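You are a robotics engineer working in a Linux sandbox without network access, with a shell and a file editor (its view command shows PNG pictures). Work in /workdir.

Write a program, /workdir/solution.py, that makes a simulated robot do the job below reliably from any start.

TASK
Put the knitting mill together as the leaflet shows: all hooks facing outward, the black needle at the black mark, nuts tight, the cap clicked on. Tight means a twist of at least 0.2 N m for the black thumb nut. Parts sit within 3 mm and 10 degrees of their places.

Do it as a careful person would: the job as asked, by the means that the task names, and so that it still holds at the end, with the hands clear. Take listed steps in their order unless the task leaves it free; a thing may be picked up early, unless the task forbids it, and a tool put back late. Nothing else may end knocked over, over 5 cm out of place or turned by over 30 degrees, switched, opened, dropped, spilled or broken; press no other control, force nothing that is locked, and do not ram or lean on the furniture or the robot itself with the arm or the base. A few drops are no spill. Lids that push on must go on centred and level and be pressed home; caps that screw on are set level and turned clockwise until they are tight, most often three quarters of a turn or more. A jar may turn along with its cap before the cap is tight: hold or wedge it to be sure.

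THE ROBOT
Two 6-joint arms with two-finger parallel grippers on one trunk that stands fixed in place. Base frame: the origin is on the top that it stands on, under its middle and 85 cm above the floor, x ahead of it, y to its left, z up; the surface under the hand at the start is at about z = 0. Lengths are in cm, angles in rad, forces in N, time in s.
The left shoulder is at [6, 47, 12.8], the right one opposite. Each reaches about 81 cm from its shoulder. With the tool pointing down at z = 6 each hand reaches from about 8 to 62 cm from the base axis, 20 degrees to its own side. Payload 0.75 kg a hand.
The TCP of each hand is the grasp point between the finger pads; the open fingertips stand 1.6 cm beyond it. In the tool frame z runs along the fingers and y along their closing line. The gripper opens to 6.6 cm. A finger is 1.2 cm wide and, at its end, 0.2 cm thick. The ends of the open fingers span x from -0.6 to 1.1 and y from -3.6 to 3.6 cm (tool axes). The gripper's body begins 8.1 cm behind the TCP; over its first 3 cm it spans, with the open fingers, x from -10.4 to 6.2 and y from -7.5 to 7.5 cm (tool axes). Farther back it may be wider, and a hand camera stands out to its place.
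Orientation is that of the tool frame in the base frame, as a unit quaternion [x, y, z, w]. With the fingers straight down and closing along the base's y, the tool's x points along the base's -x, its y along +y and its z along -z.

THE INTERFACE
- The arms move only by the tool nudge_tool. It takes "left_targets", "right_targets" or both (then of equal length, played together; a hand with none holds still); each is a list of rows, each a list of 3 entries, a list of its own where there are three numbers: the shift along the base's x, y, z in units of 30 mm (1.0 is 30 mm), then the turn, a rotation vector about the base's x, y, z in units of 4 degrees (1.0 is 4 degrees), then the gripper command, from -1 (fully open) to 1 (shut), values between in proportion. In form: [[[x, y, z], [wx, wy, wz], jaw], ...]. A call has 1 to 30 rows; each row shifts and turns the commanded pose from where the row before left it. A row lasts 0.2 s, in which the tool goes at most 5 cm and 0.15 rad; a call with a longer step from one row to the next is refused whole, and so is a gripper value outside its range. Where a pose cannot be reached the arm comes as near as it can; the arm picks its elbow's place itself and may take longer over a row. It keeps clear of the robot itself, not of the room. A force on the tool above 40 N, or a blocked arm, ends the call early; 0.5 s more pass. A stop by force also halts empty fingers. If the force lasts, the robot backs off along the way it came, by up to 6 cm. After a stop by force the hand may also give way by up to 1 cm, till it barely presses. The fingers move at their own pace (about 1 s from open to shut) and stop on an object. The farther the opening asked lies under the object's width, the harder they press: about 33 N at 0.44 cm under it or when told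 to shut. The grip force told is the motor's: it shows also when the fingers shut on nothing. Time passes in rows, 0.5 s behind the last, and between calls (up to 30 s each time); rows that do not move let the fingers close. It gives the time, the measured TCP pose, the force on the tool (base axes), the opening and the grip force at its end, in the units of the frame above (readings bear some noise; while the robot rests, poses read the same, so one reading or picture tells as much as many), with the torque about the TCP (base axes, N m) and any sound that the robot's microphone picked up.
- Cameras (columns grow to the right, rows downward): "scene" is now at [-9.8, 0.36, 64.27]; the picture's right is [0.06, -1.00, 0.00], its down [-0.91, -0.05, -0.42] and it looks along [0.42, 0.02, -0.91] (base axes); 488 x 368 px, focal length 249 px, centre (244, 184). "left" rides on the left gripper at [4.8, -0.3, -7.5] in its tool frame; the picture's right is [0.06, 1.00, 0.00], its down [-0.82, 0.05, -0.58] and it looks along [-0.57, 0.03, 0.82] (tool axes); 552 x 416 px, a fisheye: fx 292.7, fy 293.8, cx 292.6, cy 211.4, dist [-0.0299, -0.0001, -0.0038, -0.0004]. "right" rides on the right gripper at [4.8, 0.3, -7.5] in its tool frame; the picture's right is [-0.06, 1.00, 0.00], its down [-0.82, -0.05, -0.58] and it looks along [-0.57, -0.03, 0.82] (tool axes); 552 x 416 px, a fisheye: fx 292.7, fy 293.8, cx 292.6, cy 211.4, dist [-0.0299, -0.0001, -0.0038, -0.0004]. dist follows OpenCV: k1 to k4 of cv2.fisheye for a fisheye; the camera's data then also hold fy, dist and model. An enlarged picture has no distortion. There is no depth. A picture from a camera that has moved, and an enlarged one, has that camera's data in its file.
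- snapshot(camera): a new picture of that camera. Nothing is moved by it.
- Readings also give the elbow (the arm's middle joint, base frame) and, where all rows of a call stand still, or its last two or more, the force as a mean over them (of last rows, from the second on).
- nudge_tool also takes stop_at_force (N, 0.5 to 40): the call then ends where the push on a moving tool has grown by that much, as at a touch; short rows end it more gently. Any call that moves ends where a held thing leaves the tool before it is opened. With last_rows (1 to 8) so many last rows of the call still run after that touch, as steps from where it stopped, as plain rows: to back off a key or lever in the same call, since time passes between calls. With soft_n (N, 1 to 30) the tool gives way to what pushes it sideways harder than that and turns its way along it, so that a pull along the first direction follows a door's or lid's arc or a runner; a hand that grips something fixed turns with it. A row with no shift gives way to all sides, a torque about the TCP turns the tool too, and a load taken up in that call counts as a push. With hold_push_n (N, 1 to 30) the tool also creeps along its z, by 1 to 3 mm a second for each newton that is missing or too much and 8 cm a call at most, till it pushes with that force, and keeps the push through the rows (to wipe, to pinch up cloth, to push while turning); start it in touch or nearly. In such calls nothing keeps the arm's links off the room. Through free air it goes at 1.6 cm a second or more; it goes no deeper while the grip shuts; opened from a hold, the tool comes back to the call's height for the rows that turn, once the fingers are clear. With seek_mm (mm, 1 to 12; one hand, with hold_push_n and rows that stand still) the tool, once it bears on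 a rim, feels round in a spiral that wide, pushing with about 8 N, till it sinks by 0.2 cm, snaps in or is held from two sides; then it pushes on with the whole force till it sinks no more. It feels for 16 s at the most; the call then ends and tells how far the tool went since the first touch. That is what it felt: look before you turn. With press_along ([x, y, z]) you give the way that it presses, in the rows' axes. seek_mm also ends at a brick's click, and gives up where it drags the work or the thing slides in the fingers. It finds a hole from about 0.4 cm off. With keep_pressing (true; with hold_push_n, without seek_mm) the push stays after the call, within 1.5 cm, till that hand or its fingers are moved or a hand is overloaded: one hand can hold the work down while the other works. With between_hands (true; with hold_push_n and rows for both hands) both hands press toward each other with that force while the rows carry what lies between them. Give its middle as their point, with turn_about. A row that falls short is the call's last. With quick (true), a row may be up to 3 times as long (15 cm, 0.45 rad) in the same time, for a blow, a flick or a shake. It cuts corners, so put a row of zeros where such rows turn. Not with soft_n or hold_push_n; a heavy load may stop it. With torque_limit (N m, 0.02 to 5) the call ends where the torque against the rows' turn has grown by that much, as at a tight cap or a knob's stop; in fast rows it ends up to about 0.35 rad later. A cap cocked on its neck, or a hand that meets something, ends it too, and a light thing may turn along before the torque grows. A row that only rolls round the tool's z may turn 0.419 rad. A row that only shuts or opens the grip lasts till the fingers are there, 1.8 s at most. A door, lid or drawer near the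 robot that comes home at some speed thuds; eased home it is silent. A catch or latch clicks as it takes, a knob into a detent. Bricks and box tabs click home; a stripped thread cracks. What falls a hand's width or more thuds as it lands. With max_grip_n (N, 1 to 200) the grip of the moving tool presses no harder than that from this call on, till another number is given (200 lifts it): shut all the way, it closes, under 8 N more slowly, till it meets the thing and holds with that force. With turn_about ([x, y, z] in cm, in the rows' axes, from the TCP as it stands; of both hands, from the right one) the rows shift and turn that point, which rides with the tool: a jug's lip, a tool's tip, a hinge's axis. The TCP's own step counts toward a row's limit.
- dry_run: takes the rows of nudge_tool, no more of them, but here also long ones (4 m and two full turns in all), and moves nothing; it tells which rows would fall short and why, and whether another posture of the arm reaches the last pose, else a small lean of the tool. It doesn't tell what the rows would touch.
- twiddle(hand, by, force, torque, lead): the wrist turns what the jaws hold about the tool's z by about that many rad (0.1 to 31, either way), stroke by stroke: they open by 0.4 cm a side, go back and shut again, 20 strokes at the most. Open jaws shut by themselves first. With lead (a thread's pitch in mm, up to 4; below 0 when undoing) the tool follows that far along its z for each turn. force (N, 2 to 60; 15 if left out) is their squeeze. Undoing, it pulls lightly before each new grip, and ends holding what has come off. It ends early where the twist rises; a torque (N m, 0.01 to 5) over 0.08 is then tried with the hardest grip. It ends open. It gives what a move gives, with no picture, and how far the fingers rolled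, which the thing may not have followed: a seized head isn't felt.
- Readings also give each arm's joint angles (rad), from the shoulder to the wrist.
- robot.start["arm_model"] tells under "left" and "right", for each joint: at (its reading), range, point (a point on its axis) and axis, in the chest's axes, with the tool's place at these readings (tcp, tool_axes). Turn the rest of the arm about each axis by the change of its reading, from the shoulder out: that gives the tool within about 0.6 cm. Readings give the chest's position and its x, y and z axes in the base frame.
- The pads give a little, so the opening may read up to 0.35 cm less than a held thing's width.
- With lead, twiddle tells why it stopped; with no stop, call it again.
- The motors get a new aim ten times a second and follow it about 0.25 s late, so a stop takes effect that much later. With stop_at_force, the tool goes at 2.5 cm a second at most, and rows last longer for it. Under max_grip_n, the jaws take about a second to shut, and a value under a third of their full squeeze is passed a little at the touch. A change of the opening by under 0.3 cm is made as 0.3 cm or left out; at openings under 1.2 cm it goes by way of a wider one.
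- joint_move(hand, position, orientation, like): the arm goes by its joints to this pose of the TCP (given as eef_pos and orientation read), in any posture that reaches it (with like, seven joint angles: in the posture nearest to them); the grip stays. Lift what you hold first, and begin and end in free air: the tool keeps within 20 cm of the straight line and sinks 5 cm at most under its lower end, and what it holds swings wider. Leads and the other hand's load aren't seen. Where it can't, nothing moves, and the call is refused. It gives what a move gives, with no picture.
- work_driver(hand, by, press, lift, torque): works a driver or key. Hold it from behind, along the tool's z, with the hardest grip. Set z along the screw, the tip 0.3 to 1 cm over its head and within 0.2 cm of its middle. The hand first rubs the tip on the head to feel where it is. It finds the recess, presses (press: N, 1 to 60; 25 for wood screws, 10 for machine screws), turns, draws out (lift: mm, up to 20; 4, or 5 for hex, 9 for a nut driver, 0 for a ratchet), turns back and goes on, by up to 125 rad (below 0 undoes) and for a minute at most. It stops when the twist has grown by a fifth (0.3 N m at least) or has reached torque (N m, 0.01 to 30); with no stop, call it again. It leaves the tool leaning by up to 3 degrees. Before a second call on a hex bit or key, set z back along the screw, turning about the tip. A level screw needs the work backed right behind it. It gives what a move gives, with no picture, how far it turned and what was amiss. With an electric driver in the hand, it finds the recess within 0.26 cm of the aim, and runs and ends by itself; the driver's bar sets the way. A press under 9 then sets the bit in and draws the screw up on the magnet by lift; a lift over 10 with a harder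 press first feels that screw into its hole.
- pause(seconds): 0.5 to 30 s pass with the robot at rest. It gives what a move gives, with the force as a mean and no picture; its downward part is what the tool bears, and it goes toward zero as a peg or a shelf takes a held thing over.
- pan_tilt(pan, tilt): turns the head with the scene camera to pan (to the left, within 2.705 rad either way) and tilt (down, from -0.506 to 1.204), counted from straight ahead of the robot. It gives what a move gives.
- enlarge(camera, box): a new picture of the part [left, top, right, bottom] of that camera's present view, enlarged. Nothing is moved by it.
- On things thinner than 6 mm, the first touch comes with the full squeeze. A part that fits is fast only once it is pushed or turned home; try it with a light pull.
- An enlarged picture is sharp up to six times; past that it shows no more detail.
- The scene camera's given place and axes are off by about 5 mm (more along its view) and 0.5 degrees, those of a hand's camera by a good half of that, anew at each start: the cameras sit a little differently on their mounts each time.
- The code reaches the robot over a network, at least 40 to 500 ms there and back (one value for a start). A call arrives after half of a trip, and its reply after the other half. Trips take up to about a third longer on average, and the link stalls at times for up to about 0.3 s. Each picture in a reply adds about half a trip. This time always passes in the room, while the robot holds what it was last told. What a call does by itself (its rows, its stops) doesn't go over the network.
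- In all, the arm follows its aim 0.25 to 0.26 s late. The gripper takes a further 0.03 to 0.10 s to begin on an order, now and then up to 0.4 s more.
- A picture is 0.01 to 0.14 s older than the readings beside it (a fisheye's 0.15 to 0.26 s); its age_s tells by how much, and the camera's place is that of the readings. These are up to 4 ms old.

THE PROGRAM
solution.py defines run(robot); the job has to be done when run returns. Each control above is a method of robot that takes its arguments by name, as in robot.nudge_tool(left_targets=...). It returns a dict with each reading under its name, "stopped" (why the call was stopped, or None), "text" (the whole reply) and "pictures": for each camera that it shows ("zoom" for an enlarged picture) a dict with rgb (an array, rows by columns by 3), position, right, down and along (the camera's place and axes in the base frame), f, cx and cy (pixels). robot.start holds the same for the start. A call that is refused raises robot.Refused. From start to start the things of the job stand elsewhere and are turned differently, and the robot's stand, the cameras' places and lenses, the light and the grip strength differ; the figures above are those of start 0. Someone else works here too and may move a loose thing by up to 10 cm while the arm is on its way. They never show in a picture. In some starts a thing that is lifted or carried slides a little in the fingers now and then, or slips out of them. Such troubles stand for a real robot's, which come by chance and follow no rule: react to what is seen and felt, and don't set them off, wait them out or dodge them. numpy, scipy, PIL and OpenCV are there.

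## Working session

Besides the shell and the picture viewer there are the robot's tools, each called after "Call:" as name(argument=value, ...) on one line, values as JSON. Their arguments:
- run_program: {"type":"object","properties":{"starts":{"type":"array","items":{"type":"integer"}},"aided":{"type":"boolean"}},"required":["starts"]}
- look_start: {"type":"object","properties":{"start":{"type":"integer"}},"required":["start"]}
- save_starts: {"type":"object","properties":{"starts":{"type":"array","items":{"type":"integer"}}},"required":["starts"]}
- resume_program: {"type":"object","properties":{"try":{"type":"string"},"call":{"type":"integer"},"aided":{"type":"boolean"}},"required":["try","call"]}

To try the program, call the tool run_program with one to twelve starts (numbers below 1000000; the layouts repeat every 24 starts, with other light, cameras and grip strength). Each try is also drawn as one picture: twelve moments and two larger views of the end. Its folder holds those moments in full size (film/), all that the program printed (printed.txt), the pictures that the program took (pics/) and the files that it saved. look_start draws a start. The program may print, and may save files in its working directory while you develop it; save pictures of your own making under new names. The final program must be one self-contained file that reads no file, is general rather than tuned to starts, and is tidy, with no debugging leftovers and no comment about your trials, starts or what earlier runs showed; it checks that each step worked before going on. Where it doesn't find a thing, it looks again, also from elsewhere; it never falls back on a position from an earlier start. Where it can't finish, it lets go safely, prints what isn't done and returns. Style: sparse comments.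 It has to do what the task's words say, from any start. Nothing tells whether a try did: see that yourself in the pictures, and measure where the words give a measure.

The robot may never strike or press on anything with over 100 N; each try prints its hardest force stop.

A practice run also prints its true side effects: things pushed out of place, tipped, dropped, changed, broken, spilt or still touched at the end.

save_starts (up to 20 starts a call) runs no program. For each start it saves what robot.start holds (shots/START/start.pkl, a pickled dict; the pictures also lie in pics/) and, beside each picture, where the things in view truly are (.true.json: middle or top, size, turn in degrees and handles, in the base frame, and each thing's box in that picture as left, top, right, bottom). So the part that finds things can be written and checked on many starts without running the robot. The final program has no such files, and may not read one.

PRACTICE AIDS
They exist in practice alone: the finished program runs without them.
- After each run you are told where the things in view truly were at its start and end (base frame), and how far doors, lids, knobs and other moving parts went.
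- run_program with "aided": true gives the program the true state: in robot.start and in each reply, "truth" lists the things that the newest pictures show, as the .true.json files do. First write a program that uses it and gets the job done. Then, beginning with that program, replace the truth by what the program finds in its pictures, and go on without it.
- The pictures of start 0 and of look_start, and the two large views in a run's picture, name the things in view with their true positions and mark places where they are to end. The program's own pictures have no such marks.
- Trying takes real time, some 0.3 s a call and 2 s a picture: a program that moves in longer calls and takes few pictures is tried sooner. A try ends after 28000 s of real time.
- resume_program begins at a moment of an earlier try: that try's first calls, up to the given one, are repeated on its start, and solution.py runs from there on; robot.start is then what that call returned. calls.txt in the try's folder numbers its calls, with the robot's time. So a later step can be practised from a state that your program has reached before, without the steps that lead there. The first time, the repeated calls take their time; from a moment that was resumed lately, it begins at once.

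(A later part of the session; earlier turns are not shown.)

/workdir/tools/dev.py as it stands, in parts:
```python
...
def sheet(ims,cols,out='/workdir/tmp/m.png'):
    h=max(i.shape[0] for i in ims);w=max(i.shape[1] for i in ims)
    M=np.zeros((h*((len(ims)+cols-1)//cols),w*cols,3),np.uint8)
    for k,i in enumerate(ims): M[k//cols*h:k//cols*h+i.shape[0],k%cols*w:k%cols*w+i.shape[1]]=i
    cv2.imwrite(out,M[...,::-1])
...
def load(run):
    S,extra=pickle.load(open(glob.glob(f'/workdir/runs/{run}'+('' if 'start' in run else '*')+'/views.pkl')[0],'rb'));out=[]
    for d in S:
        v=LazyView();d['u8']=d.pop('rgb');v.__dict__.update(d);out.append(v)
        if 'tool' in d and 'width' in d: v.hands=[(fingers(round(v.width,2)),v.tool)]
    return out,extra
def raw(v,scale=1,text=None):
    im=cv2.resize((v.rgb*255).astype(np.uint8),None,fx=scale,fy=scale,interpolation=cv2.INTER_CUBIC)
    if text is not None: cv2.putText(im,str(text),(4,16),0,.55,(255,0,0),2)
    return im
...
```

```bash
cd /workdir; cat src/f_bench.py; cat src/g_plan.py
```

```text
# ---------------------------------------------------------------- the bench

class Piece:
    """A part on the bench; its holder is a rack, the mill or an arm."""

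    def __init__(self, part, T, holder=None):
        self.part, self.T, self.holder = part, T, holder
        self.seat, self.sits, self.home, self.turned = None, False, False, 0.0

    @property
    def middle(self):
        return put(self.T, self.part.middle)


class Bench:
    """The robot with what it knows of the things before it."""

    def __init__(self, robot):
        self.robot, self.sounds = robot, []
        self.arms = Arm(robot, "left", self.sounds), Arm(robot, "right", self.sounds)
        self.mill, self.head_error, self.wide, self.board = None, np.eye(4), None, None
        self.holders, self.pieces, self.tried, self.parked, self.gain = [], [], [], set(), np.ones(3)

    def things(self, but=None, mill=True):
        return ([(MILL, self.mill)] * mill + self.holders
                + [(piece.part.shape, piece.T) for piece in self.pieces if piece is not but])

    def obstacles(self, but=None):
        edges = [put(T, s.edges[:, 0]) for shape, T in self.things(but) + [self.board] for s in shape]
        return np.concatenate(edges + [put(self.mill, DRUM_TOP)])

    def ground(self, P):
        (board,), T = self.board
        return np.where(MILL[1].inset(put(inv(self.mill), P)) > 0, DECK, BOARD * (board.inset(put(inv(T), P)) > 0))

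    def scene(self, around=None, zoom=3.0):
        if around is None:
            view = self.wide = View(self.robot.snapshot(camera="scene")["pictures"]["scene"], self.gain)
        else:
            view = View(self.robot.enlarge(camera="scene", box=self.wide.box(around, zoom))["pictures"]["zoom"], self.gain)
        view.T = self.head_error @ view.T
        keep(view, "scene")  #D
        return view

    def balance(self, view):
        """The gains that give the board its usual colour in a view."""
        P = np.array([(x, y, BOARD) for x in np.arange(-9, 8, 0.5) for y in np.arange(-22, 22, 0.5)])
        P = put(self.mill, P[MILL[1].inset(P) < -1.5])
        rgb = view.sample(view.project(P[view.clear(P, self.things())])[None])[0]
        rgb = rgb[(np.ptp(rgb, axis=1) < 0.25 * rgb.max(1)) & (rgb.max(1) < 0.97)]
        return GREY / np.median(rgb / rgb[:, 1:2], axis=0) if len(rgb) > 50 else np.ones(3)

    def park(self, *arms):
        for arm in arms:
            if arm not in self.parked:
                up = arm.aloft(arm.true(), max(arm.true()[2, 3], 19))
                arm.fly(*[up] * (up is not None), hand_pose([26, 32 * arm.sign, 26]))
                self.parked.add(arm)

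    def route(self, arm, start, end, load=None, but=None):
        """Poses that lead over everything between two poses, with load as points in the tool's frame."""
        P = self.obstacles(but)
        run = end[:2, 3] - start[:2, 3]
        share = np.clip((P[:, :2] - start[:2, 3]) @ run / (run @ run + 1e-6), 0, 1)
        aside = np.linalg.norm(P[:, :2] - start[:2, 3] - share[:, None] * run, axis=1)
        body = np.concatenate([s.corners for s in fingers(OPEN) + PALM] + [load] * (load is not None))
        top = P[aside < 15, 2].max(initial=BOARD) + 1.5
        ways = [arm.aloft(T, max(T[2, 3], top - (body @ T[2, :3]).min())) for T in (start, end)]
        if any(T is None for T in ways):
            raise Trouble(f"the {arm.side} hand cannot rise high enough")
        return ways + [end]

    def travel(self, arm, end, load=None, but=None):
        self.park(*(other for other in self.arms if other is not arm))
        self.parked.discard(arm)
        arm.fly(*self.route(arm, arm.true(), end, load, but))

    def bases(self):
        """Rough poses of the pink base in a new picture from the head."""
        wide = self.scene()
        for blob in blobs(ndimage.binary_closing(wide.mask("pink") > 0.5, iterations=2), 300)[:3]:
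            (x, y), sides, angle = cv2.minAreaRect(wide.on_plane(blob, DECK)[:, :2].astype(np.float32))
            if 14 < min(sides) < 22 and 20 < max(sides) < 30:
                yield pose([x, y, 0], rot(Z * (angle + 90 * (sides[0] > sides[1])) * DEG))

    def find_mill(self):
        for arm in self.arms:
            up = arm.aloft(arm.true(), min(arm.true()[2, 3] + 7, 39))
            arm.fly(up, arm.aloft(hand_pose([33, 30 * arm.sign, 0]), min(up[2, 3], 37)))
            self.park(arm)
        for pan, down in ((0, 1.15), (0, 0.95), (0.6, 1.1), (-0.6, 1.1)):
            self.robot.pan_tilt(pan=pan, tilt=down)
            for base in self.bases():
                view = self.scene(put(base, 4 * Z), 3.2)
                guess = spot_drum(view, heading(base[:3, 0]))
                if guess is None:
                    continue
                guess = min((guess, guess @ spin(np.pi)), key=lambda T: view.sample(view.project(put(T, MARK))[None]).mean())
                fit = Fit([view], MILL, guess, spread(1.5, 0.7), reaches=(6, 4, 2.5, 2))
                if fit.share > 0.3:
                    self.mill = level(fit.T)
                    self.head_error = self.mill @ inv(fit.T)
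                    self.wide.T = self.head_error @ self.wide.T
                    self.gain = self.balance(self.wide)
                    self.scene()
                    return
        raise Trouble("the mill's base is not to be seen")

    def track_mill(self):
        """Follows the mill, with all that sits on it, if it has shifted."""
        self.park(*self.arms)
        riders, back = [piece for piece in self.pieces if piece.holder is MILL], inv(self.mill)
        for base in [self.mill, *self.bases()]:
            base = base @ spin(np.pi * (base[:3, 0] @ self.mill[:3, 0] < 0))
            fit = Fit([self.scene(put(base, 4 * Z), 3.2)], MILL, base, spread([0.5, 0.5, 0.01], [0.02, 0.02, 2]),
                      [(piece.part.shape, base @ back @ piece.T) for piece in riders], (9, 6, 4, 2.5, 2))
            say("  track %.2f" % fit.share, rel(self.mill, fit.T))  #D
            if fit.share > 0.3:
                self.mill = level(fit.T)
                for piece in riders:
                    piece.T = self.mill @ back @ piece.T
                return
        raise Trouble("the mill's base is not to be seen")

    def review(self):
        """Forgets the pieces that the head's camera no longer shows on the mill."""
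        view = self.scene(put(self.mill, 5 * Z), 3.5)
        for piece in [piece for piece in self.pieces if piece.holder is MILL]:
            fit = best_fit([view], piece.part, [piece.T], spread(0.12, 1.5), self.things(piece))
            say("  review", piece.part.name, "%.2f %.2f" % (fit.cover, fit.score), wrel(piece.T, fit.T))  #D
            if fit.cover < (0.25 if "black" in piece.part.colours else 0.05):
                self.pieces.remove(piece)

    def missing(self, part):
        return sum(seat.part is part for seat in SEATS) - sum(piece.part is part for piece in self.pieces)

    def survey(self):
        """Notes the board, its holders and every loose part that the head's camera shows."""
        self.board = spot_board(self.wide, self.mill), self.mill
        racks, block = spot_holders(self.wide, self.board[0], self.mill)
        self.holders = [(BLOCK, block)] * (block is not None)
        self.pieces = [piece for piece in self.pieces if piece.holder is MILL]
        for guess in racks:
            fit, needles = read_rack(self.scene(put(guess, 3 * Z), 4), guess)
            say("  rack %.2f" % fit.share, fit.T[:2, 3], "".join(p.name[2] for p, _ in needles))  #D
            if fit.share > 0.12:
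                self.holders.append((RACK, fit.T))
                self.pieces += [Piece(part, T, RACK) for part, T in needles]
        for part in (YELLOW, TEAL, CRANK, RED, ORANGE, GREEN, THUMB_NUT, BLACK, BLUE):
            if self.missing(part) > 0:
                self.spot(self.wide, self.scene, part, self.missing(part))
        for p in self.pieces: p.holder is None and say(p.part.name, rel(self.mill @ pose([-24, 0, 0]), p.T))  #D

    def search(self, part):
        """Looks for a part more closely, and then from the hands."""
        self.park(*self.arms)
        for x, y in itertools.product((24, 4, 42), (0, 22, -22, 42, -42)):
            if self.spot(self.scene([x, y, BOARD], 3.5), self.scene, part, 1):
                return True
        for arm, (x, y, yaw) in itertools.product(self.arms, ((26, 20, -90), (18, 6, -45), (36, 6, -135), (12, 22, -90))):
            self.travel(arm, hand_pose([x, y * arm.sign, 19], yaw * arm.sign))
            if self.spot(arm.look(), arm.look, part, 1):
                return True
        return False

    def spot(self, view, enlarge, part, wanted):
        """Adds the pieces of a kind that a view shows, each checked in an enlargement."""
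        found = 0
        for rough in candidates(view, part, self.things(), 0.05, ())[:wanted + 4]:
            middle = put(rough[0], part.middle)
            close = enlarge(middle, np.clip(110 / part.radius / view.scale(middle), 1.4, 6))
            for starts in candidates(close, part, self.things())[:2]:
                fit = self.fit_loose(close, part, starts, self.things())
                say("  spot", part.name, "%.2f" % fit.score, put(fit.T, part.middle))  #D
                if fit.score > 0.62 and found < wanted and close.shows(close.project(put(fit.T, part.corners))).mean() > 0.7:
                    self.pieces.append(Piece(part, self.set_down(close, part, fit.T, self.things(), 25).T))
                    found += 1
            if found == wanted:
                break
        return found

    def fit_loose(self, view, part, starts, others, shift=1.0):
        def prior(T):
            return spread([shift, shift, 0.5], [3, 3, 10 if part.yaws(T) else 0.1], pivot=T[:3, :3] @ part.middle)

        return max((best_fit([view], part, [T], prior(T), others) for T in starts), key=lambda fit: fit.score)

    def set_down(self, view, part, T, others, doubt):
        """Fits a part again as one that lies flat, if it lies on one level and leans by less than doubt degrees."""
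        P = put(T, part.corners)
        levels = self.ground(P[P[:, 2] < P[:, 2].min() + 0.45 + 0.1 * part.radius])
        rest = max(part.rests, key=lambda rest: rest[2, :3] @ T[2, :3])
        free = self.fit_loose(view, part, [T], others, 0.3)
        corners, ray = put(free.T, part.corners), put(free.T, part.middle) - view.T[:3, 3]
        free.T = moved(free.T, ray / ray[2] * max(0, np.percentile(self.ground(corners) - corners[:, 2], 90)))
        if abs(levels - np.median(levels)).mean() > 0.1 or rest[2, :3] @ T[2, :3] < np.cos(doubt * DEG):
            return free
        flat = spin(heading(T[:3, 0]) - heading(rest[:3, 0])) @ raised(rest, np.median(levels) - BOARD)
        middle = view.on_plane(view.project(put(T, part.middle)), put(flat, part.middle)[2])
        flat = moved(flat, middle - put(flat, part.middle))
        prior = spread([0.5, 0.5, 0.05], [0.7, 0.7, 5 if part.yaws(flat) else 0.1], pivot=flat[:3, :3] @ part.middle)
        fit = best_fit([view], part, [flat], prior, others)
        return fit if fit.score > free.score - 0.07 else free

    def see_mill(self, arm, *views, rough=False, learn=True):
        """Sharpens the arm's calibration on the mill in its views; gives the mill's pose as they show it."""
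        guess = spot_drum(views[0], heading(self.mill[:3, 0])) if rough else self.mill
        if guess is None:
            return None
        others = self.things(mill=False)
        fit = Fit(views, MILL, guess, spread(1, 3) if rough else spread(0.4, 1.5), others,
                  (4, 2.5, 2) if rough else (9, 6, 4, 2.5, 2))
        say("   mill %.2f n %d" % (fit.share, fit.count), rel(self.mill, fit.T))  #D
        if fit.count < 80 or fit.share < 0.25:
            return None
        if not learn:
            return fit.T
        before = views[0].T
        arm.calibrate(views[0], fit, self.mill)
        for view in views:
            arm.place(view)
        return Fit(views, MILL, self.mill, spread(0.08, 0.15), others, (2.5, 2), views[0].T @ inv(before) @ fit.T).T

    def calibrate(self, arm):
        s, gains = arm.sign, []
        self.parked.discard(arm)
        stands = [((0, 7, 21), -90, 0), ((-2, 4, 18), 0, 0), ((3, 4, 17), -160, 0), ((0, 6, 15), -90, -10),
                  ((-4, 2, 14), 40, 10), ((-10, 22, 16), -60, 20), ((-12, 12, 16), -40, 15)]
        for (x, y, z), yaw, lean in stands:
            arm.fly(hand_pose(self.mill[:3, 3] + [x, s * y, z], s * yaw, lean))
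            view = arm.look()
            if len(gains) < 2:
                arm.see_fingers(view)
            if self.see_mill(arm, view, rough=len(gains) < 3) is not None:
                gains.append(self.balance(view))
            keep(view, "calib", arm)  #D
        self.park(arm)
        if len(gains) < 4:
            raise Trouble(f"the {arm.side} camera does not show the mill well enough")
        arm.gain = arm.gain * np.median(gains, axis=0)
        say("  gain", arm.gain, self.gain)  #D


# ---------------------------------------------------------------- planning

HOVER = 3.5


class Plan:
    """Which arm takes a piece by which grasp, where it lies and where it goes."""

    def __init__(self, cost, arm, piece, grasp, start, seat, turn):
        self.cost, self.arm, self.piece, self.grasp = cost, arm, piece, grasp
        self.start, self.seat, self.turn = start, seat, turn

    def repeats(self, other):
        off = gap(self.start @ self.grasp.T, other.start @ other.grasp.T)
        return self.arm is other.arm and norm(off[:3]) < 1 and norm(off[3:]) < 10 * DEG


def room(tool, opening, points):
    """The least gap between the hand and the points."""
    solids = fingers(round(opening, 1)) + PALM
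    lowest = min(put(tool, s.corners)[:, 2].min() for s in solids)
    local = put(inv(tool), points[points[:, 2] > lowest])
    gaps = [2.0]
    for solid in solids:
        near = local[((local > solid.corners.min(0) - 1) & (local < solid.corners.max(0) + 1)).all(1)]
        gaps += [-solid.depth(near).max()] if len(near) else []
    return min(gaps)


def stance_cost(bench, arm, tool, opening, rise, points):
    """What speaks against the hand being at a pose and rising from it; infinite if it cannot."""
    if tool[2, 2] > -0.3 or abs(tool[2, 1]) > 0.72:
        return np.inf
    tips = put(tool, np.concatenate([s.corners for s in fingers(round(opening, 1))]))
    palm = put(tool, np.concatenate([s.corners for s in PALM]))
    sunk = (bench.ground(tips) - tips[:, 2]).max()
    if sunk > 0.35 or (palm[:, 2] - bench.ground(palm)).min() < 1.2:
        return np.inf
    gap_left = room(tool, opening, points)
    q = arm.angles(tool) if gap_left > -0.15 else None
    high = None if q is None else arm.angles(raised(tool, rise))
    if high is None:
        return np.inf
    margin = min((np.minimum(a - arm.limits[:, 0], arm.limits[:, 1] - a)).min() for a in (q, high))
    return (12 * max(0, 0.55 - gap_left) ** 2 + 15 * max(0, 0.1 - gap_left) + 8 * max(0, sunk) + 3 * max(0, 0.15 - margin)
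            + 0.15 * abs(q[5]) + 4 * max(0, tool[2, 2] + 0.62) + 8 * tool[2, 1] ** 2 + 0.4 * abs(q[3])
            + 0.04 * max(0, norm(tool[:2, 3] - arm.points[0, :2]) - 42))


def plans(bench, piece, start, seats):
    """All ways to carry a piece from a pose to one of the seats, the best first."""
    part, points, found = piece.part, bench.obstacles(piece), []
    own = np.concatenate([s.edges[:, 0] for s in part.shape])
    near = {seat: points[np.linalg.norm(points - put(T, part.middle), axis=1) < 24]
            for seat, T in [(None, start)] + [(seat, bench.mill @ seat.T) for seat in seats]}
    for grasp, arm in itertools.product(part.grasps, bench.arms):
        if room(grasp.T, grasp.width + grasp.play + 0.3, own) < -0.05 or (grasp.play and seats[0].entry):
            continue
        picks = sorted(((stance_cost(bench, arm, start @ turn @ grasp.T, grasp.opening, HOVER, near[None]), start @ turn)
                        for turn in part.turns), key=lambda pick: pick[0])
        if picks[0][0] == np.inf:
            continue
        places = [(seat.cost + stance_cost(bench, arm, raised(bench.mill @ seat.T @ turn @ grasp.T, seat.release),
                                           grasp.width + 0.7, seat.entry + seat.lookout + 0.5 - seat.release, near[seat]),
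                   seat, turn)
                  for seat in seats for turn in part.turns]
        more, seat, turn = min(places, key=lambda place: place[0])
        found += [Plan(grasp.cost + cost + more, arm, piece, grasp, T, seat, turn)
                  for cost, T in picks[:3] if cost + more < np.inf]
    for plan in found:
        plan.cost += 0.6 * sum(map(plan.repeats, bench.tried))
    return sorted(found, key=lambda plan: plan.cost)


def stands(bench, piece):
    """Where a long part can be stood up for a new grip."""
    if piece.part is GREEN and piece.holder is not MILL:
        socket = SEATS[-1]
        return [Seat(GREEN, socket.T @ key, socket.entry, 0.0, socket.landmark, socket.lookout, cost=2)
                for key in GREEN.keys[1:]]
    if piece.part not in (BLUE, BLACK) or piece.holder is RACK:
        return []
    holes = [T @ pose([0, y, 0]) for shape, T in bench.holders if shape is RACK for y in RACK_HOLES]
    return [Seat(piece.part, inv(bench.mill) @ T @ key, 2.0, cost=2) for T in holes for key in piece.part.keys
            if all(norm(other.T[:3, 3] - T[:3, 3]) > 1 for other in bench.pieces)]


def free_spots(bench, piece, seat):
    """Places on the board where a piece can be laid so that a second grip gets it to its seat."""
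    points = bench.obstacles(piece)
    points = points[points[:, 2] > BOARD + 0.1, :2]
    rest = max(piece.part.rests, key=lambda rest: rest[2, :3] @ piece.T[2, :3])
    rest = moved(rest, -put(rest, piece.part.middle) * [1, 1, 0])
    spots = []
    for xs, ys in ((range(18, 30), range(18, 30)), (range(18, 30), range(-29, -17)), (range(10, 13), range(-4, 5))):
        free, x, y = max((np.linalg.norm(points - (x, y), axis=1).min(), x, y) for x in xs for y in ys)
        for yaw in range(0, piece.part.yaws(rest) or 1, 45) if free > piece.part.radius else ():
            T = pose([x, y, 0], rot(Z * yaw * DEG)) @ rest
            onward = plans(bench, piece, T, [seat] + stands(bench, piece))
            spots += [Seat(piece.part, inv(bench.mill) @ T, 0.0, 0.1, cost=3 + plan.cost) for plan in onward[:1]]
    return spots
```

```bash
cd /workdir; cat src/c_kit.py; cat tools/dev.py
```

```text
# ---------------------------------------------------------------- the kit's shapes

def prism(outline, low, high):
    return np.array([[x, y, z] for z in (low, high) for x, y in outline])


def box(x, y, z):
    return np.array([[a, b, c] for a in x for b in y for c in z], float)


def disc(radius, low, high, sides=32, at=(0, 0)):
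    return prism(radius * radial(np.arange(sides) * 2 * np.pi / sides)[:, :2] + at, low, high)


def rounded(x, y, radius):
    a = np.linspace(0, np.pi / 2, 6)
    return [(cx + sx * radius * (np.cos(t) - 1), cy + sy * radius * (np.sin(t) - 1))
            for cx, sx in zip(x, (-1, 1)) for cy, sy in zip(y, (-1, 1)) for t in a]


def hole(corners, colour="hole", traced=True, step=0.15):
    return Solid(corners, colour, step=step, traced=traced)


@functools.lru_cache(64)
def fingers(width):
    wedge = np.r_[box((-0.12, 0.88), (-0.02, 0.15), [1.5]), box((-1.9, 1.9), (0.49, 2.33), [-3.5])]
    root = np.r_[box((-1.9, 2.0), (0.49, 3.6), [-3.5]), box((-2.9, 3.7), (0.8, 4.0), [-6.3])]
    return [Solid((corners + Y * width / 2) * [1, side, 1], "black", step=step, traced=corners is wedge)
            for corners, step in ((wedge, 0.12), (root, 9)) for side in (-1, 1)]


OPEN = 6.6
PALM = [Solid(corners, "black", step=9, traced=False) for corners in (  # rail, bracket and camera
    box((-3.7, 4.1), (-7.9, 7.9), (-13, -7.7)), box((-11.2, 4.1), (-3.3, 3.3), (-17, -8.1)),
    box((2.5, 7.0), (-2.0, 2.0), (-10.5, -7.0)))]


def station(radius, degrees, z):
    return pose(radius * radial(degrees * DEG) + z * Z, rot(Z * degrees * DEG))


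BOARD, DECK, TOP = 0.9, 2.25, 7.1
SLOTS = [station(4.8, 30 * k, TOP) for k in range(12)]
MARKED = 6
MARK = box((-5.6, -5.4), (-0.15, 0.15), [TOP])
STUDS = [station(9.8, -60, 6.1), station(9.8, 120, 6.1)]
SHAFT = station(9.28, 230, 7.6)
SOCKET = station(8.8, 35, 4.5)
FRAME = pose([1.75, 9.93, 2.9])
MILL = [
    Solid(disc(5.78, DECK, TOP, 48), "white", step=0.2, holes=[
        hole(disc(3.7, DECK, TOP, 48), "white"),
        *(hole(put(T, box((-0.45, 0.45), (-0.35, 0.35), (-3, 0))), traced=k != MARKED, step=0.1)
          for k, T in enumerate(SLOTS))]),
    Solid(prism(rounded((-8.71, 8.71), (-12.13, 12.13), 1.96), 1.0, DECK), "pink", step=0.2),
    Solid(put(SOCKET, disc(1.18, -2.3, 0)), "pink", [hole(put(SOCKET, box((-0.55, 0.55), (-0.55, 0.55), (-2, 0))))]),
    *(Solid(put(T, disc(0.28, -3.8, -0.1, 8)), "steel", traced=False) for T in (*STUDS, SHAFT)),
    *(Solid(box(x, (-0.35, 0.35), (TOP - 0.5, TOP + 0.02)), "black", traced=False) for x in ((-5.85, -5.3), (-4.3, -3.68))),
]
DRUM_TOP = np.concatenate([disc(radius, TOP, TOP, 48)[:48] for radius in (3.7, 4.2, 4.7, 5.2)])
STUD_END = [Solid(np.r_[disc(0.3, -0.9, -0.08, 24), disc(0.22, -0.08, 0, 24)], "steel", step=0.04)]
SHAFT_END = [Solid(np.r_[disc(0.4, -1, -0.15, 24), disc(0.25, -0.15, 0, 24)], "steel", step=0.04)]
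FRAME_BARS = [Solid(box((-1.35, 1.35), (-1.95, 1.95), (-0.65, 0)), "pink", step=0.1,
                    holes=[hole(box((-1.1, 1.1), (-1.7, 1.7), (-0.65, 0)), step=0.1)])]
SOCKET_TOP = [Solid(disc(1.18, -1, 0), "pink", [hole(box((-0.55, 0.55), (-0.55, 0.55), (-2, 0)), step=0.04)])]


def needle(colour):
    profiles = ([(-0.4, 0.3), (0.4, 0.3), (0.4, 5), (0, 5.6), (-0.4, 5.6)],
                [(-0.4, 5.6), (0, 5.6), (0, 6.62), (-0.4, 6.62)],
                [(-0.4, 6.62), (0.9, 6.62), (0.6, 7.1), (-0.1, 7.1)],
                [(0.55, 6.62), (0.9, 6.62), (0.9, 5.93), (0.7, 5.93)])
    pieces = [prism(p, -0.3, 0.3)[:, [0, 2, 1]] for p in profiles]
    pieces[0] = np.r_[pieces[0], box((-0.25, 0.25), (-0.15, 0.15), [0])]
    return [Solid(corners, colour, step=0.06) for corners in pieces]


def ring(colour, outer, height):
    return Solid(disc(outer, 0, height, 48), colour, [hole(disc(5.9, 0, height, 48), colour)])


LUG = [(6.5, -1.27), (10.27, -1.27), (11.1, -0.54), (11.1, 0.54), (10.27, 1.27), (6.5, 1.27)]
GEAR_RING = [ring("yellow", 6.88, 1.4)]
CLAMP_RING = [ring("teal", 6.9, 1)] + [
    Solid(prism(LUG, 0, 1) * [s, 1, 1], "teal", [hole(disc(0.39, 0, 1, 16, (9.8 * s, 0)), step=0.06)]) for s in (-1, 1)]
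NUT = [Solid(disc(1.34, 0.45, 1.5, 12), "black", [hole(disc(0.34, 0.5, 1.5, 16), step=0.05)], step=0.06),
       Solid(disc(0.6, 0, 0.45, 8), "black", traced=False)]
BLUE_NEEDLE, BLACK_NEEDLE = needle("blue"), needle("black")
RACK_HOLES = np.arange(-9, 9.1, 3.6)
RACK = [Solid(box((-1.3, 1.3), (-10.4, 10.4), (0, 2)), "wood", step=0.1,
              holes=[hole(box((-0.45, 0.45), (y - 0.35, y + 0.35), (0.1, 2)), step=0.1) for y in RACK_HOLES])]
BLOCK = [Solid(box((-1.3, 1.3), (-1.3, 1.3), (0, 2)), "wood", step=0.1)]
WHEEL = [Solid(np.r_[disc(2.7, 3.47, 4.37), disc(2.62, 4.37, 4.45)], "white",
               [hole(disc(0.46, 3.47, 4.45, 16), step=0.06)], step=0.1),
         Solid(disc(2.15, 0, 1.3), "white", step=0.1), Solid(disc(0.9, 1.3, 3.47, 12), "white", traced=False),
         Solid(np.r_[disc(0.55, 4.45, 6.37, 16, (2.1, 0)), disc(0.38, 6.37, 6.57, 16, (2.1, 0))], "pink", step=0.08)]
CAP = [Solid(np.r_[disc(0.85, 0, 1.2, 24), disc(0.5, 1.2, 1.5, 24)], "red", step=0.05)]
COUNTER = [Solid(np.r_[box((-1.6, 1.6), (-1, 1), (0.2, 2.2)), box((-1.4, 1.4), (-0.8, 0.8), [0])], "orange", step=0.08),
           Solid(box((-1.2, 1.2), (-0.6, 0.6), (2.195, 2.215)), "white", step=0.08)]
GUIDE = [Solid(corners, "green", step=0.07) for corners in (
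    np.r_[box((-0.5, 0.5), (-0.5, 0.5), (0.3, 8.5)), box((-0.35, 0.35), (-0.35, 0.35), [0])],
    box((0.5, 2.07), (-0.45, 0.45), (7.7, 8.5)), disc(0.63, 7.7, 8.5, 24, (2.07, 0)))]


class Grasp:
    """The hand's pose in a part's frame: the pads meet at centre, and the fingertips go deep beyond it.

    A grasp with play meets the faces askew, so that the part may stay that much wider in it.
    """

    def __init__(self, centre, width, yaw, deep, pitch=0, spare=1.4, pad=0.38, cost=0.0, play=0.0, roll=0):
        self.centre, self.width, self.play = np.array(centre, float), width, play
        self.opening = min(OPEN, width + play + spare)
        self.T = pose(centre, rot(X * roll * DEG)) @ hand_pose(0 * Z, yaw, pitch) @ pose([-pad, 0, deep - 1.5])
        self.cost = cost + 0.5 * (1.4 - spare)


class Part:
    """A kind of loose part: its looks, how it may be held and how it may lie.

    It looks the same after a turn by period degrees, and fits its hole again after a turn by key degrees.
    """

    def __init__(self, name, shape, colours, period, grasps, lying=(), key=360):
        self.name, self.shape, self.colours, self.period, self.grasps = name, shape, colours.split(), period, grasps
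        self.corners = np.concatenate([s.corners for s in shape])
        self.middle = (self.corners.min(0) + self.corners.max(0)) / 2
        self.radius = np.linalg.norm(self.corners - self.middle, axis=1).max()
        self.turns, self.keys = ([spin(a * DEG) for a in range(0, 360, step)] for step in (period or 20, key))
        rolls = [pose(R=rot(w * 90 * DEG)) for w in (0 * Z, *lying)]
        self.rests = [raised(T, BOARD - put(T, self.corners)[:, 2].min()) for T in rolls]

    def yaws(self, T):
        """The degrees of turn about the upright within which the part at that pose looks different."""
        return self.period if abs(T[2, 2]) > 0.9 else 360


def side_grasps(heights, width, thickness):
    """Grasps across a lying bar, leaning so that it can be stood up afterwards."""
    return [Grasp((0, 0, z), width, yaw, (thickness / 2 - short - 0.5 * np.sin(lean * DEG)) / np.cos(lean * DEG),
                  side * (90 - lean), spare, cost=0.1 * i + 0.02 * abs(lean - 40) + 6 * (short - 0.08))
            for i, z in enumerate(heights) for yaw in (90, -90) for side in (1, -1)
            for lean in (0, 20, 30, 40, 50) for spare, short in ((1.4, 0.08), (0.8, 0.08), (0.8, 0.3), (0.45, 0.2))]


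NEEDLE_GRASPS = [Grasp((0.08, 0, 5.9), 0.6, 180, 0.6), Grasp((-0.1, 0, 5.9), 0.6, 0, 0.6, cost=1.5),
                 *side_grasps((4.4,), 0.8, 0.7)]
YELLOW = Part("yellow gear ring", GEAR_RING, "yellow", 0, [Grasp((6.45, 0, 1.05), 1.05, yaw, 0.3) for yaw in (90, -90)])
TEAL = Part("teal clamp ring", CLAMP_RING, "teal", 180,
            [Grasp((8, 0, 0.55), 2.54, 180, 0.35), Grasp((8.2, 0, 0.55), 2.54, 0, 0.35, cost=1.5)])
THUMB_NUT = Part("black thumb nut", NUT, "black", 30,
                 [Grasp((0, 0, 1.0), 2.65, 15, 0.55, spare=spare, pad=0) for spare in (1.4, 0.8)])
BLACK = Part("black needle", BLACK_NEEDLE, "black", 360, NEEDLE_GRASPS, (X, -X), 180)
BLUE = Part("blue needle", BLUE_NEEDLE, "blue", 360, NEEDLE_GRASPS, (X, -X), 180)
CRANK = Part("white crank wheel", WHEEL, "white pink", 360,
             [Grasp((0, 0, 3.92), 5.4, yaw, 0.4, pad=0.3, cost=0.3 * (1 - np.cos(yaw * DEG)) * (abs(yaw) > 120))
              for yaw in range(-180, 180, 15)])
RED = Part("red cap", CAP, "red", 0,
           [Grasp((0, 0, 0.7), 1.7, 90, 0.4, pitch, spare, 0.3, cost=1.5 * (pitch != 0))
            for pitch in (0, -20, 20, -40, 40, -50, 50, -90, 90) for spare in (1.4, 0.8)], (X, -X))
PRESS = Grasp((0, 0, 1.5), 0, 0, 0).T  # the shut fingertips on the cap
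ORANGE = Part("orange row counter", COUNTER, "orange", 180,
              [Grasp((0, 0, 1.55), width, yaw, 0.45, pitch, cost=0.02 * abs(pitch) + 0.1 * width)
               for yaw, width in ((0, 2.0), (90, 3.2)) for pitch in range(-45, 46, 15)]
              + [Grasp((0, 0, 1.55), width, yaw + side * skew, 0.45, -30, cost=2 + 0.05 * skew, play=0.03 * skew)
                 for yaw, width, skew in ((0, 2.0, 15), (0, 2.0, 30), (90, 3.2, 15)) for side in (1, -1)])
GREEN = Part("green yarn guide", GUIDE, "green", 360,
             [Grasp((0, 0, 7.4), 1.0, yaw, 0.6, pitch, cost=0.02 * abs(pitch) + 0.5 * (yaw == 180))
              for yaw, pitch in ((0, 0), (0, 15), (0, -12), (180, 15), (180, 30))]
             + [Grasp((2.0, 0, 8.1), 0.8, yaw, 0.45, cost=0.5, roll=roll) for yaw in (0, 180) for roll in (90, -90)]
             + side_grasps((4.8, 5.6, 4.0), 1.0, 1.0), (X, -X), 90)


class Seat:
    """Where a part ends, in the mill's frame.

    The part first touches at entry above that and is let go at release. The hand's
    camera sees the landmark, a (shape, pose) pair, with the part held at lookout above the entry.
    """

    def __init__(self, part, T, entry, release=0.0, landmark=None, lookout=1.3, cost=0.0):
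        self.part, self.T, self.entry, self.release, self.cost = part, T, entry, release, cost
        self.landmark, self.lookout = landmark, lookout


SEATS = [
    Seat(YELLOW, pose([0, 0, DECK]), TOP - DECK, TOP - DECK - 0.6),
    Seat(TEAL, station(0, 120, 3.9), TOP - 3.9),
    *(Seat(THUMB_NUT, at_height(T, 4.9), 1.15, 0.55, (STUD_END, T), 4.2) for T in STUDS),
    Seat(BLACK, at_height(SLOTS[MARKED], 4.6), 2.5, lookout=5.0),
    *(Seat(BLUE, at_height(T, 4.6), 2.5, lookout=3.3) for T in SLOTS[MARKED + 1:] + SLOTS[:MARKED]),
    Seat(CRANK, pose(at_height(SHAFT, DECK)[:3, 3], rot(-Z * 90 * DEG)), 7.6 - DECK),
    Seat(RED, at_height(SHAFT, 6.7), 0.9, 0.3, (SHAFT_END, SHAFT), 3.2),
    Seat(ORANGE, at_height(FRAME, DECK) @ spin(90 * DEG), 2.9 - DECK, 0.0, (FRAME_BARS, FRAME), 3.5),
    Seat(GREEN, at_height(SOCKET, 2.5) @ spin(np.pi), 2.0, 0.0, (SOCKET_TOP, SOCKET), 3.5),
]


import pickle,sys,glob,json
from scipy.optimize import least_squares
LAGLOG=[];MOUTH=False
def say(*a): print(*a)
def keep(v,*a,**k): return v
def rel(A,Bt):
    D=inv(A)@Bt;return (np.r_[D[:3,3],rotvec(D[:3,:3])]*np.r_[[10]*3,[57.3]*3]).round(1)
def wrel(A,Bt): return (gap(A,Bt)*np.r_[[10]*3,[57.3]*3]).round(1)
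for f in sorted(glob.glob('/workdir/src/*.py')): exec(open(f).read())
np.set_printoptions(precision=3, suppress=True, linewidth=200)
def oldviews(path):
    L=pickle.load(open(path,'rb'));out=[];last=None
    for n,k,r in L:
        if 'left_eef_pos' in r: last=r
        if n in('snapshot','enlarge'):
            c=View(list(r['pictures'].values())[0]);c.name=k['camera'];c.r=last;c.zoom=n=='enlarge';c.hands=[];out.append(c)
    return L,out
def overlay(view,things,scale=3,box=None,fit=None):
    im=cv2.resize((view.rgb*255).clip(0,255).astype(np.uint8),None,fx=scale,fy=scale,interpolation=cv2.INTER_CUBIC)
    for i,(s,T) in enumerate(things):
        _,uv,*_=contour(view,s,T,view.hands+things[:i]+things[i+1:])
        for u in (uv+.5)*scale-.5: cv2.circle(im,tuple(np.round(u*16).astype(int)),10,(0,0,255),-1,cv2.LINE_AA,4)
    if box is not None: im=im[int(box[1]*scale):int(box[3]*scale),int(box[0]*scale):int(box[2]*scale)]
    return im
def sheet(ims,cols,out='/workdir/tmp/m.png'):
    h=max(i.shape[0] for i in ims);w=max(i.shape[1] for i in ims)
    M=np.zeros((h*((len(ims)+cols-1)//cols),w*cols,3),np.uint8)
    for k,i in enumerate(ims): M[k//cols*h:k//cols*h+i.shape[0],k%cols*w:k%cols*w+i.shape[1]]=i
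    cv2.imwrite(out,M[...,::-1])
def ortho(view,z,xr,yr,res=40):
    xx,yy=np.meshgrid(np.arange(xr[1],xr[0],-1/res),np.arange(yr[1],yr[0],-1/res),indexing='ij')
    im=(view.sample(view.project(np.stack([xx,yy,0*xx+z],-1)))*255).astype(np.uint8)
    for x in range(int(np.ceil(xr[0])),int(xr[1])+1):
        for y in range(int(np.ceil(yr[0])),int(yr[1])+1):
            cv2.circle(im,(int((yr[1]-y)*res),int((xr[1]-x)*res)),1,(0,0,255),-1)
    return im
def allsolids(shape): return [x for s in shape for x in [s]+list(s.holes)]
def refine(build,par,obs,fixed=(),rounds=3,reach=3,sig=0.3,quiet=False):
    """obs: list of dict(views,T,prior,others); build(par)->shape"""
    names=[k for k in par if k not in fixed];par=dict(par);par0=dict(par)
    for it in range(rounds):
        shape=build(par);S=allsolids(shape);C=np.concatenate([s.corners for s in S])
        dC=np.array([(np.concatenate([s.corners for s in allsolids(build({**par,k:par[k]+1e-3}))])-C)/1e-3 for k in names])
        PP=[];DD=[];o0=0
        for s in S:
            n=len(s.corners)
            for P,run in s.edges[:,:2]:
                v=s.corners-P;t=v@unit(run);on=np.linalg.norm(v-t[:,None]*unit(run),axis=1)<1e-4
                i=np.where(on&(t<0),t,-1e9).argmax();j=np.where(on&(t>0),t,1e9).argmin();w=-t[i]/(t[j]-t[i])
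                PP.append(P);DD.append((1-w)*dC[:,o0+i]+w*dC[:,o0+j])
            o0+=n
        from scipy.spatial import cKDTree
        tree=cKDTree(PP);DD=np.array(DD);n=len(names)+1
        H=np.diag([sig**-2]*(n-1)+[1.]);g=np.r_[[(par0[k]-par[k])/sig**2 for k in names],0];e2=0;ws=0
        for o in obs:
            o.setdefault('T0',o['T'])
            f=Fit(o['views'],shape,o['T0'],o['prior'],o.get('others',()),reaches=(reach+2,reach,reach),start=o['T']);o['T']=f.T;o['fit']=f
            if not hasattr(f,'found'): continue
            J=[];M=[];W=[]
            for view,local,target,normal,w,con in f.found:
                P=put(f.T,local);uv=view.project(P)
                G=1e3*np.stack([((view.project(P+1e-3*e)-uv)*normal).sum(1) for e in np.eye(3)],1)
                D=DD[tree.query(local)[1]]@f.T[:3,:3].T
                J.append(np.c_[np.einsum('nkj,nj->nk',D,G),con,G,np.cross(P-f.T[:3,3],G)]);m=((target-uv)*normal).sum(1)
                M.append(m);W.append(w/(1+(m/(reach/2.5))**2)**2)
            J=np.concatenate(J);M=np.concatenate(M);W=np.concatenate(W)
            A=J.T@(J*W[:,None]);b=J.T@(M*W);A[n:,n:]+=o['prior'];b[n:]+=o['prior']@gap(f.T,o['T0'])
            K=A[:n,n:]@np.linalg.inv(A[n:,n:]);H+=A[:n,:n]-K@A[n:,:n];g+=b[:n]-K@b[n:];e2+=W@M**2;ws+=W.sum()
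        d=np.linalg.solve(H,g)
        for k,x in zip(names,d): par[k]+=x
        if not quiet: print('round',it,'rms %.3f'%np.sqrt(e2/ws),'bias px %.2f'%d[-1],'step %.3f'%abs(d[:-1]).max())
    sd=np.sqrt(np.diag(np.linalg.inv(H)))
    print(', '.join('%s=%.3f(%.0f)'%(k,par[k],1000*s) for k,s in zip(names,sd)))
    return par
class LazyView(View):
    def __init__(s): pass
    def __getattr__(s,k):
        if k=='rgb':
            s.rgb=s.u8.astype(np.float32)/255;return s.rgb
        raise AttributeError(k)
def load(run):
    S,extra=pickle.load(open(glob.glob(f'/workdir/runs/{run}'+('' if 'start' in run else '*')+'/views.pkl')[0],'rb'));out=[]
    for d in S:
        v=LazyView();d['u8']=d.pop('rgb');v.__dict__.update(d);out.append(v)
        if 'tool' in d and 'width' in d: v.hands=[(fingers(round(v.width,2)),v.tool)]
    return out,extra
def raw(v,scale=1,text=None):
    im=cv2.resize((v.rgb*255).astype(np.uint8),None,fx=scale,fy=scale,interpolation=cv2.INTER_CUBIC)
    if text is not None: cv2.putText(im,str(text),(4,16),0,.55,(255,0,0),2)
    return im
class Par(dict): __getattr__=dict.__getitem__
def wire(view,things,scale=1,box=None,hidden=False,col=(0,0,255)):
    im=cv2.resize((view.rgb*255).clip(0,255).astype(np.uint8),None,fx=scale,fy=scale,interpolation=cv2.INTER_CUBIC)
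    eye=view.T[:3,3]
    for shape,T in things:
        for s in shape:
            e=put(inv(T),eye);fr=(s.edges[:,2:]*(e-s.edges[:,0])[:,None]).sum(-1)>0
            sharp=(s.edges[:,2]*s.edges[:,3]).sum(1)<.8
            P=put(T,np.concatenate([s.edges[(fr[:,0]!=fr[:,1])|(sharp&fr.any(1))][:,0],s.rims[:,0]]))
            d,_=cast(things,eye,unit(P-eye));ok=(d>np.linalg.norm(P-eye,axis=1)-.1)|hidden
            uv=view.project(P[ok]);uv=uv[view.shows(uv,0)]
            for u in (uv+.5)*scale-.5: cv2.circle(im,tuple(np.round(u*16).astype(int)),12,col,-1,cv2.LINE_AA,4)
    if box is not None: im=im[int(box[1]*scale):int(box[3]*scale),int(box[0]*scale):int(box[2]*scale)]
    return im
def triang(pairs):
    A=np.zeros((3,3));b=np.zeros(3)
    for v,uv in pairs:
        d=v.rays(np.array(uv,float));M=np.eye(3)-np.outer(d,d);A+=M;b+=M@v.T[:3,3]
    P=np.linalg.solve(A,b)
    return P,[round(norm(v.project(P)-uv),1) for v,uv in pairs]
def crop(v,P,half,size=360,text=None,things=None):
    u=v.project(np.array(P,float));r=half*v.f[0]/norm(v.T[:3,3]-P);s=size/(2*r)
    im=wire(v,things or [],s)
    M=np.array([[1,0,-(u[0]+.5-r)*s],[0,1,-(u[1]+.5-r)*s]]);im=cv2.warpAffine(im,M.round(),(size,size))
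    if text is not None: cv2.putText(im,str(text),(4,16),0,.55,(255,0,0),2)
    return im
def uncrop(v,P,half,size,xy):
    u=v.project(np.array(P,float));r=half*v.f[0]/norm(v.T[:3,3]-P);s=size/(2*r)
    o=np.round(-(u+.5-r)*s);return (np.array(xy)-o+.5)/s-.5
def sens(build,par,names):
    from scipy.spatial import cKDTree
    shape=build(par);S=allsolids(shape);C=np.concatenate([s.corners for s in S])
    dC=np.array([(np.concatenate([s.corners for s in allsolids(build({**par,k:par[k]+1e-3}))])-C)/1e-3 for k in names])
    PP=[];DD=[];o0=0
    for s in S:
        for P,run in s.edges[:,:2]:
            v=s.corners-P;t=v@unit(run);on=np.linalg.norm(v-t[:,None]*unit(run),axis=1)<1e-4
            i=np.where(on&(t<0),t,-1e9).argmax();j=np.where(on&(t>0),t,1e9).argmin();w=-t[i]/(t[j]-t[i])
            PP.append(P);DD.append((1-w)*dC[:,o0+i]+w*dC[:,o0+j])
        o0+=len(s.corners)
    return shape,cKDTree(PP),np.array(DD)
def refine_fixed(build,par,views,sig={},rounds=(12,8,5,3,2),others=lambda v:[]):
    """build(par,view)->shape in the views' frame"""
    names=[k for k in par if sig.get(k,.3)>0];par=dict(par);par0=dict(par);sg=np.array([sig.get(k,.3) for k in names])
    for reach in rounds:
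        J=[];M=[];W=[]
        for v in views:
            shape,tree,DD=sens(lambda p:build(Par(p),v),par,names)
            P,uv,normal,own,beyond=contour(v,shape,np.eye(4),others(v))
            if not len(uv): continue
            m,w,con=find_edges(v,uv,normal,own,beyond,reach)
            G=1e3*np.stack([((v.project(P+1e-3*e)-uv)*normal).sum(1) for e in np.eye(3)],1)
            J.append(np.c_[np.einsum('nkj,nj->nk',DD[tree.query(P)[1]],G),con*(v.dist is None),con*(v.dist is not None)]);M.append(m);W.append(w)
        J,M,W=map(np.concatenate,(J,M,W));d=np.zeros(J.shape[1])
        for sc in (reach,reach/2,reach/3):
            w=W/(1+((M-J@d)/sc)**2)**2
            H=J.T@(J*w[:,None])+np.diag(np.r_[sg**-2,4,4]);d=np.linalg.solve(H,J.T@(M*w)+np.r_[[par0[k]-par[k] for k in names]/sg**2,0,0])
        for k,x in zip(names,d): par[k]+=x
        print('reach',reach,'share %.2f'%(w.sum()/len(w)),'rms %.2f'%np.sqrt(w@(M-J@d)**2/w.sum()),'bloom',d[-2:])
    print(', '.join('%s=%.3f(%.0f)'%(k,par[k],1000*s) for k,s in zip(names,np.sqrt(np.diag(np.linalg.inv(H))))))
    return par
```

```bash
cd /workdir; cat > tmp/v60.py <<'E'
exec(open('tools/dev.py').read())
V=load('046_start60')
from PIL import Image
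ims=[]
for i in (26,27,28):
    v=V[i]
    print(i, type(v))
E
python3 tmp/v60.py; ls runs/046_start60/pics | tail -30
```

```text
160_scene.json
160_scene.png
161_zoom.json
161_zoom.png
162_zoom.json
162_zoom.png
163_scene.json
163_scene.png
164_zoom.json
164_zoom.png
165_zoom.json
165_zoom.png
166_scene.json
166_scene.png
167_zoom.json
167_zoom.png
168_zoom.json
168_zoom.png
169_scene.json
169_scene.png
170_zoom.json
170_zoom.png
171_zoom.json
171_zoom.png
172_scene.json
172_scene.png
173_zoom.json
173_zoom.png
174_zoom.json
174_zoom.pngTraceback (most recent call last):
  File "/workdir/tmp/v60.py", line 6, in <module>
    v=V[i]
      ~^^^
IndexError: tuple index out of range
```

```bash
cd /workdir; cat > tmp/v60.py <<'E'
exec(open('tools/dev.py').read())
V,_=load('046_start60')
ims=[raw(V[i],1.2,i) for i in (26,27,28)]
for f in ('06_143s.png',):
    im=cv2.imread('runs/046_start60/film/'+f)[...,::-1]
    print(im.shape)
    ims.append(cv2.resize(im[60:240,120:340],None,fx=3,fy=3,interpolation=cv2.INTER_CUBIC))
sheet(ims,2)
E
python3 tmp/v60.py
```

```text
(400, 640, 3)
```

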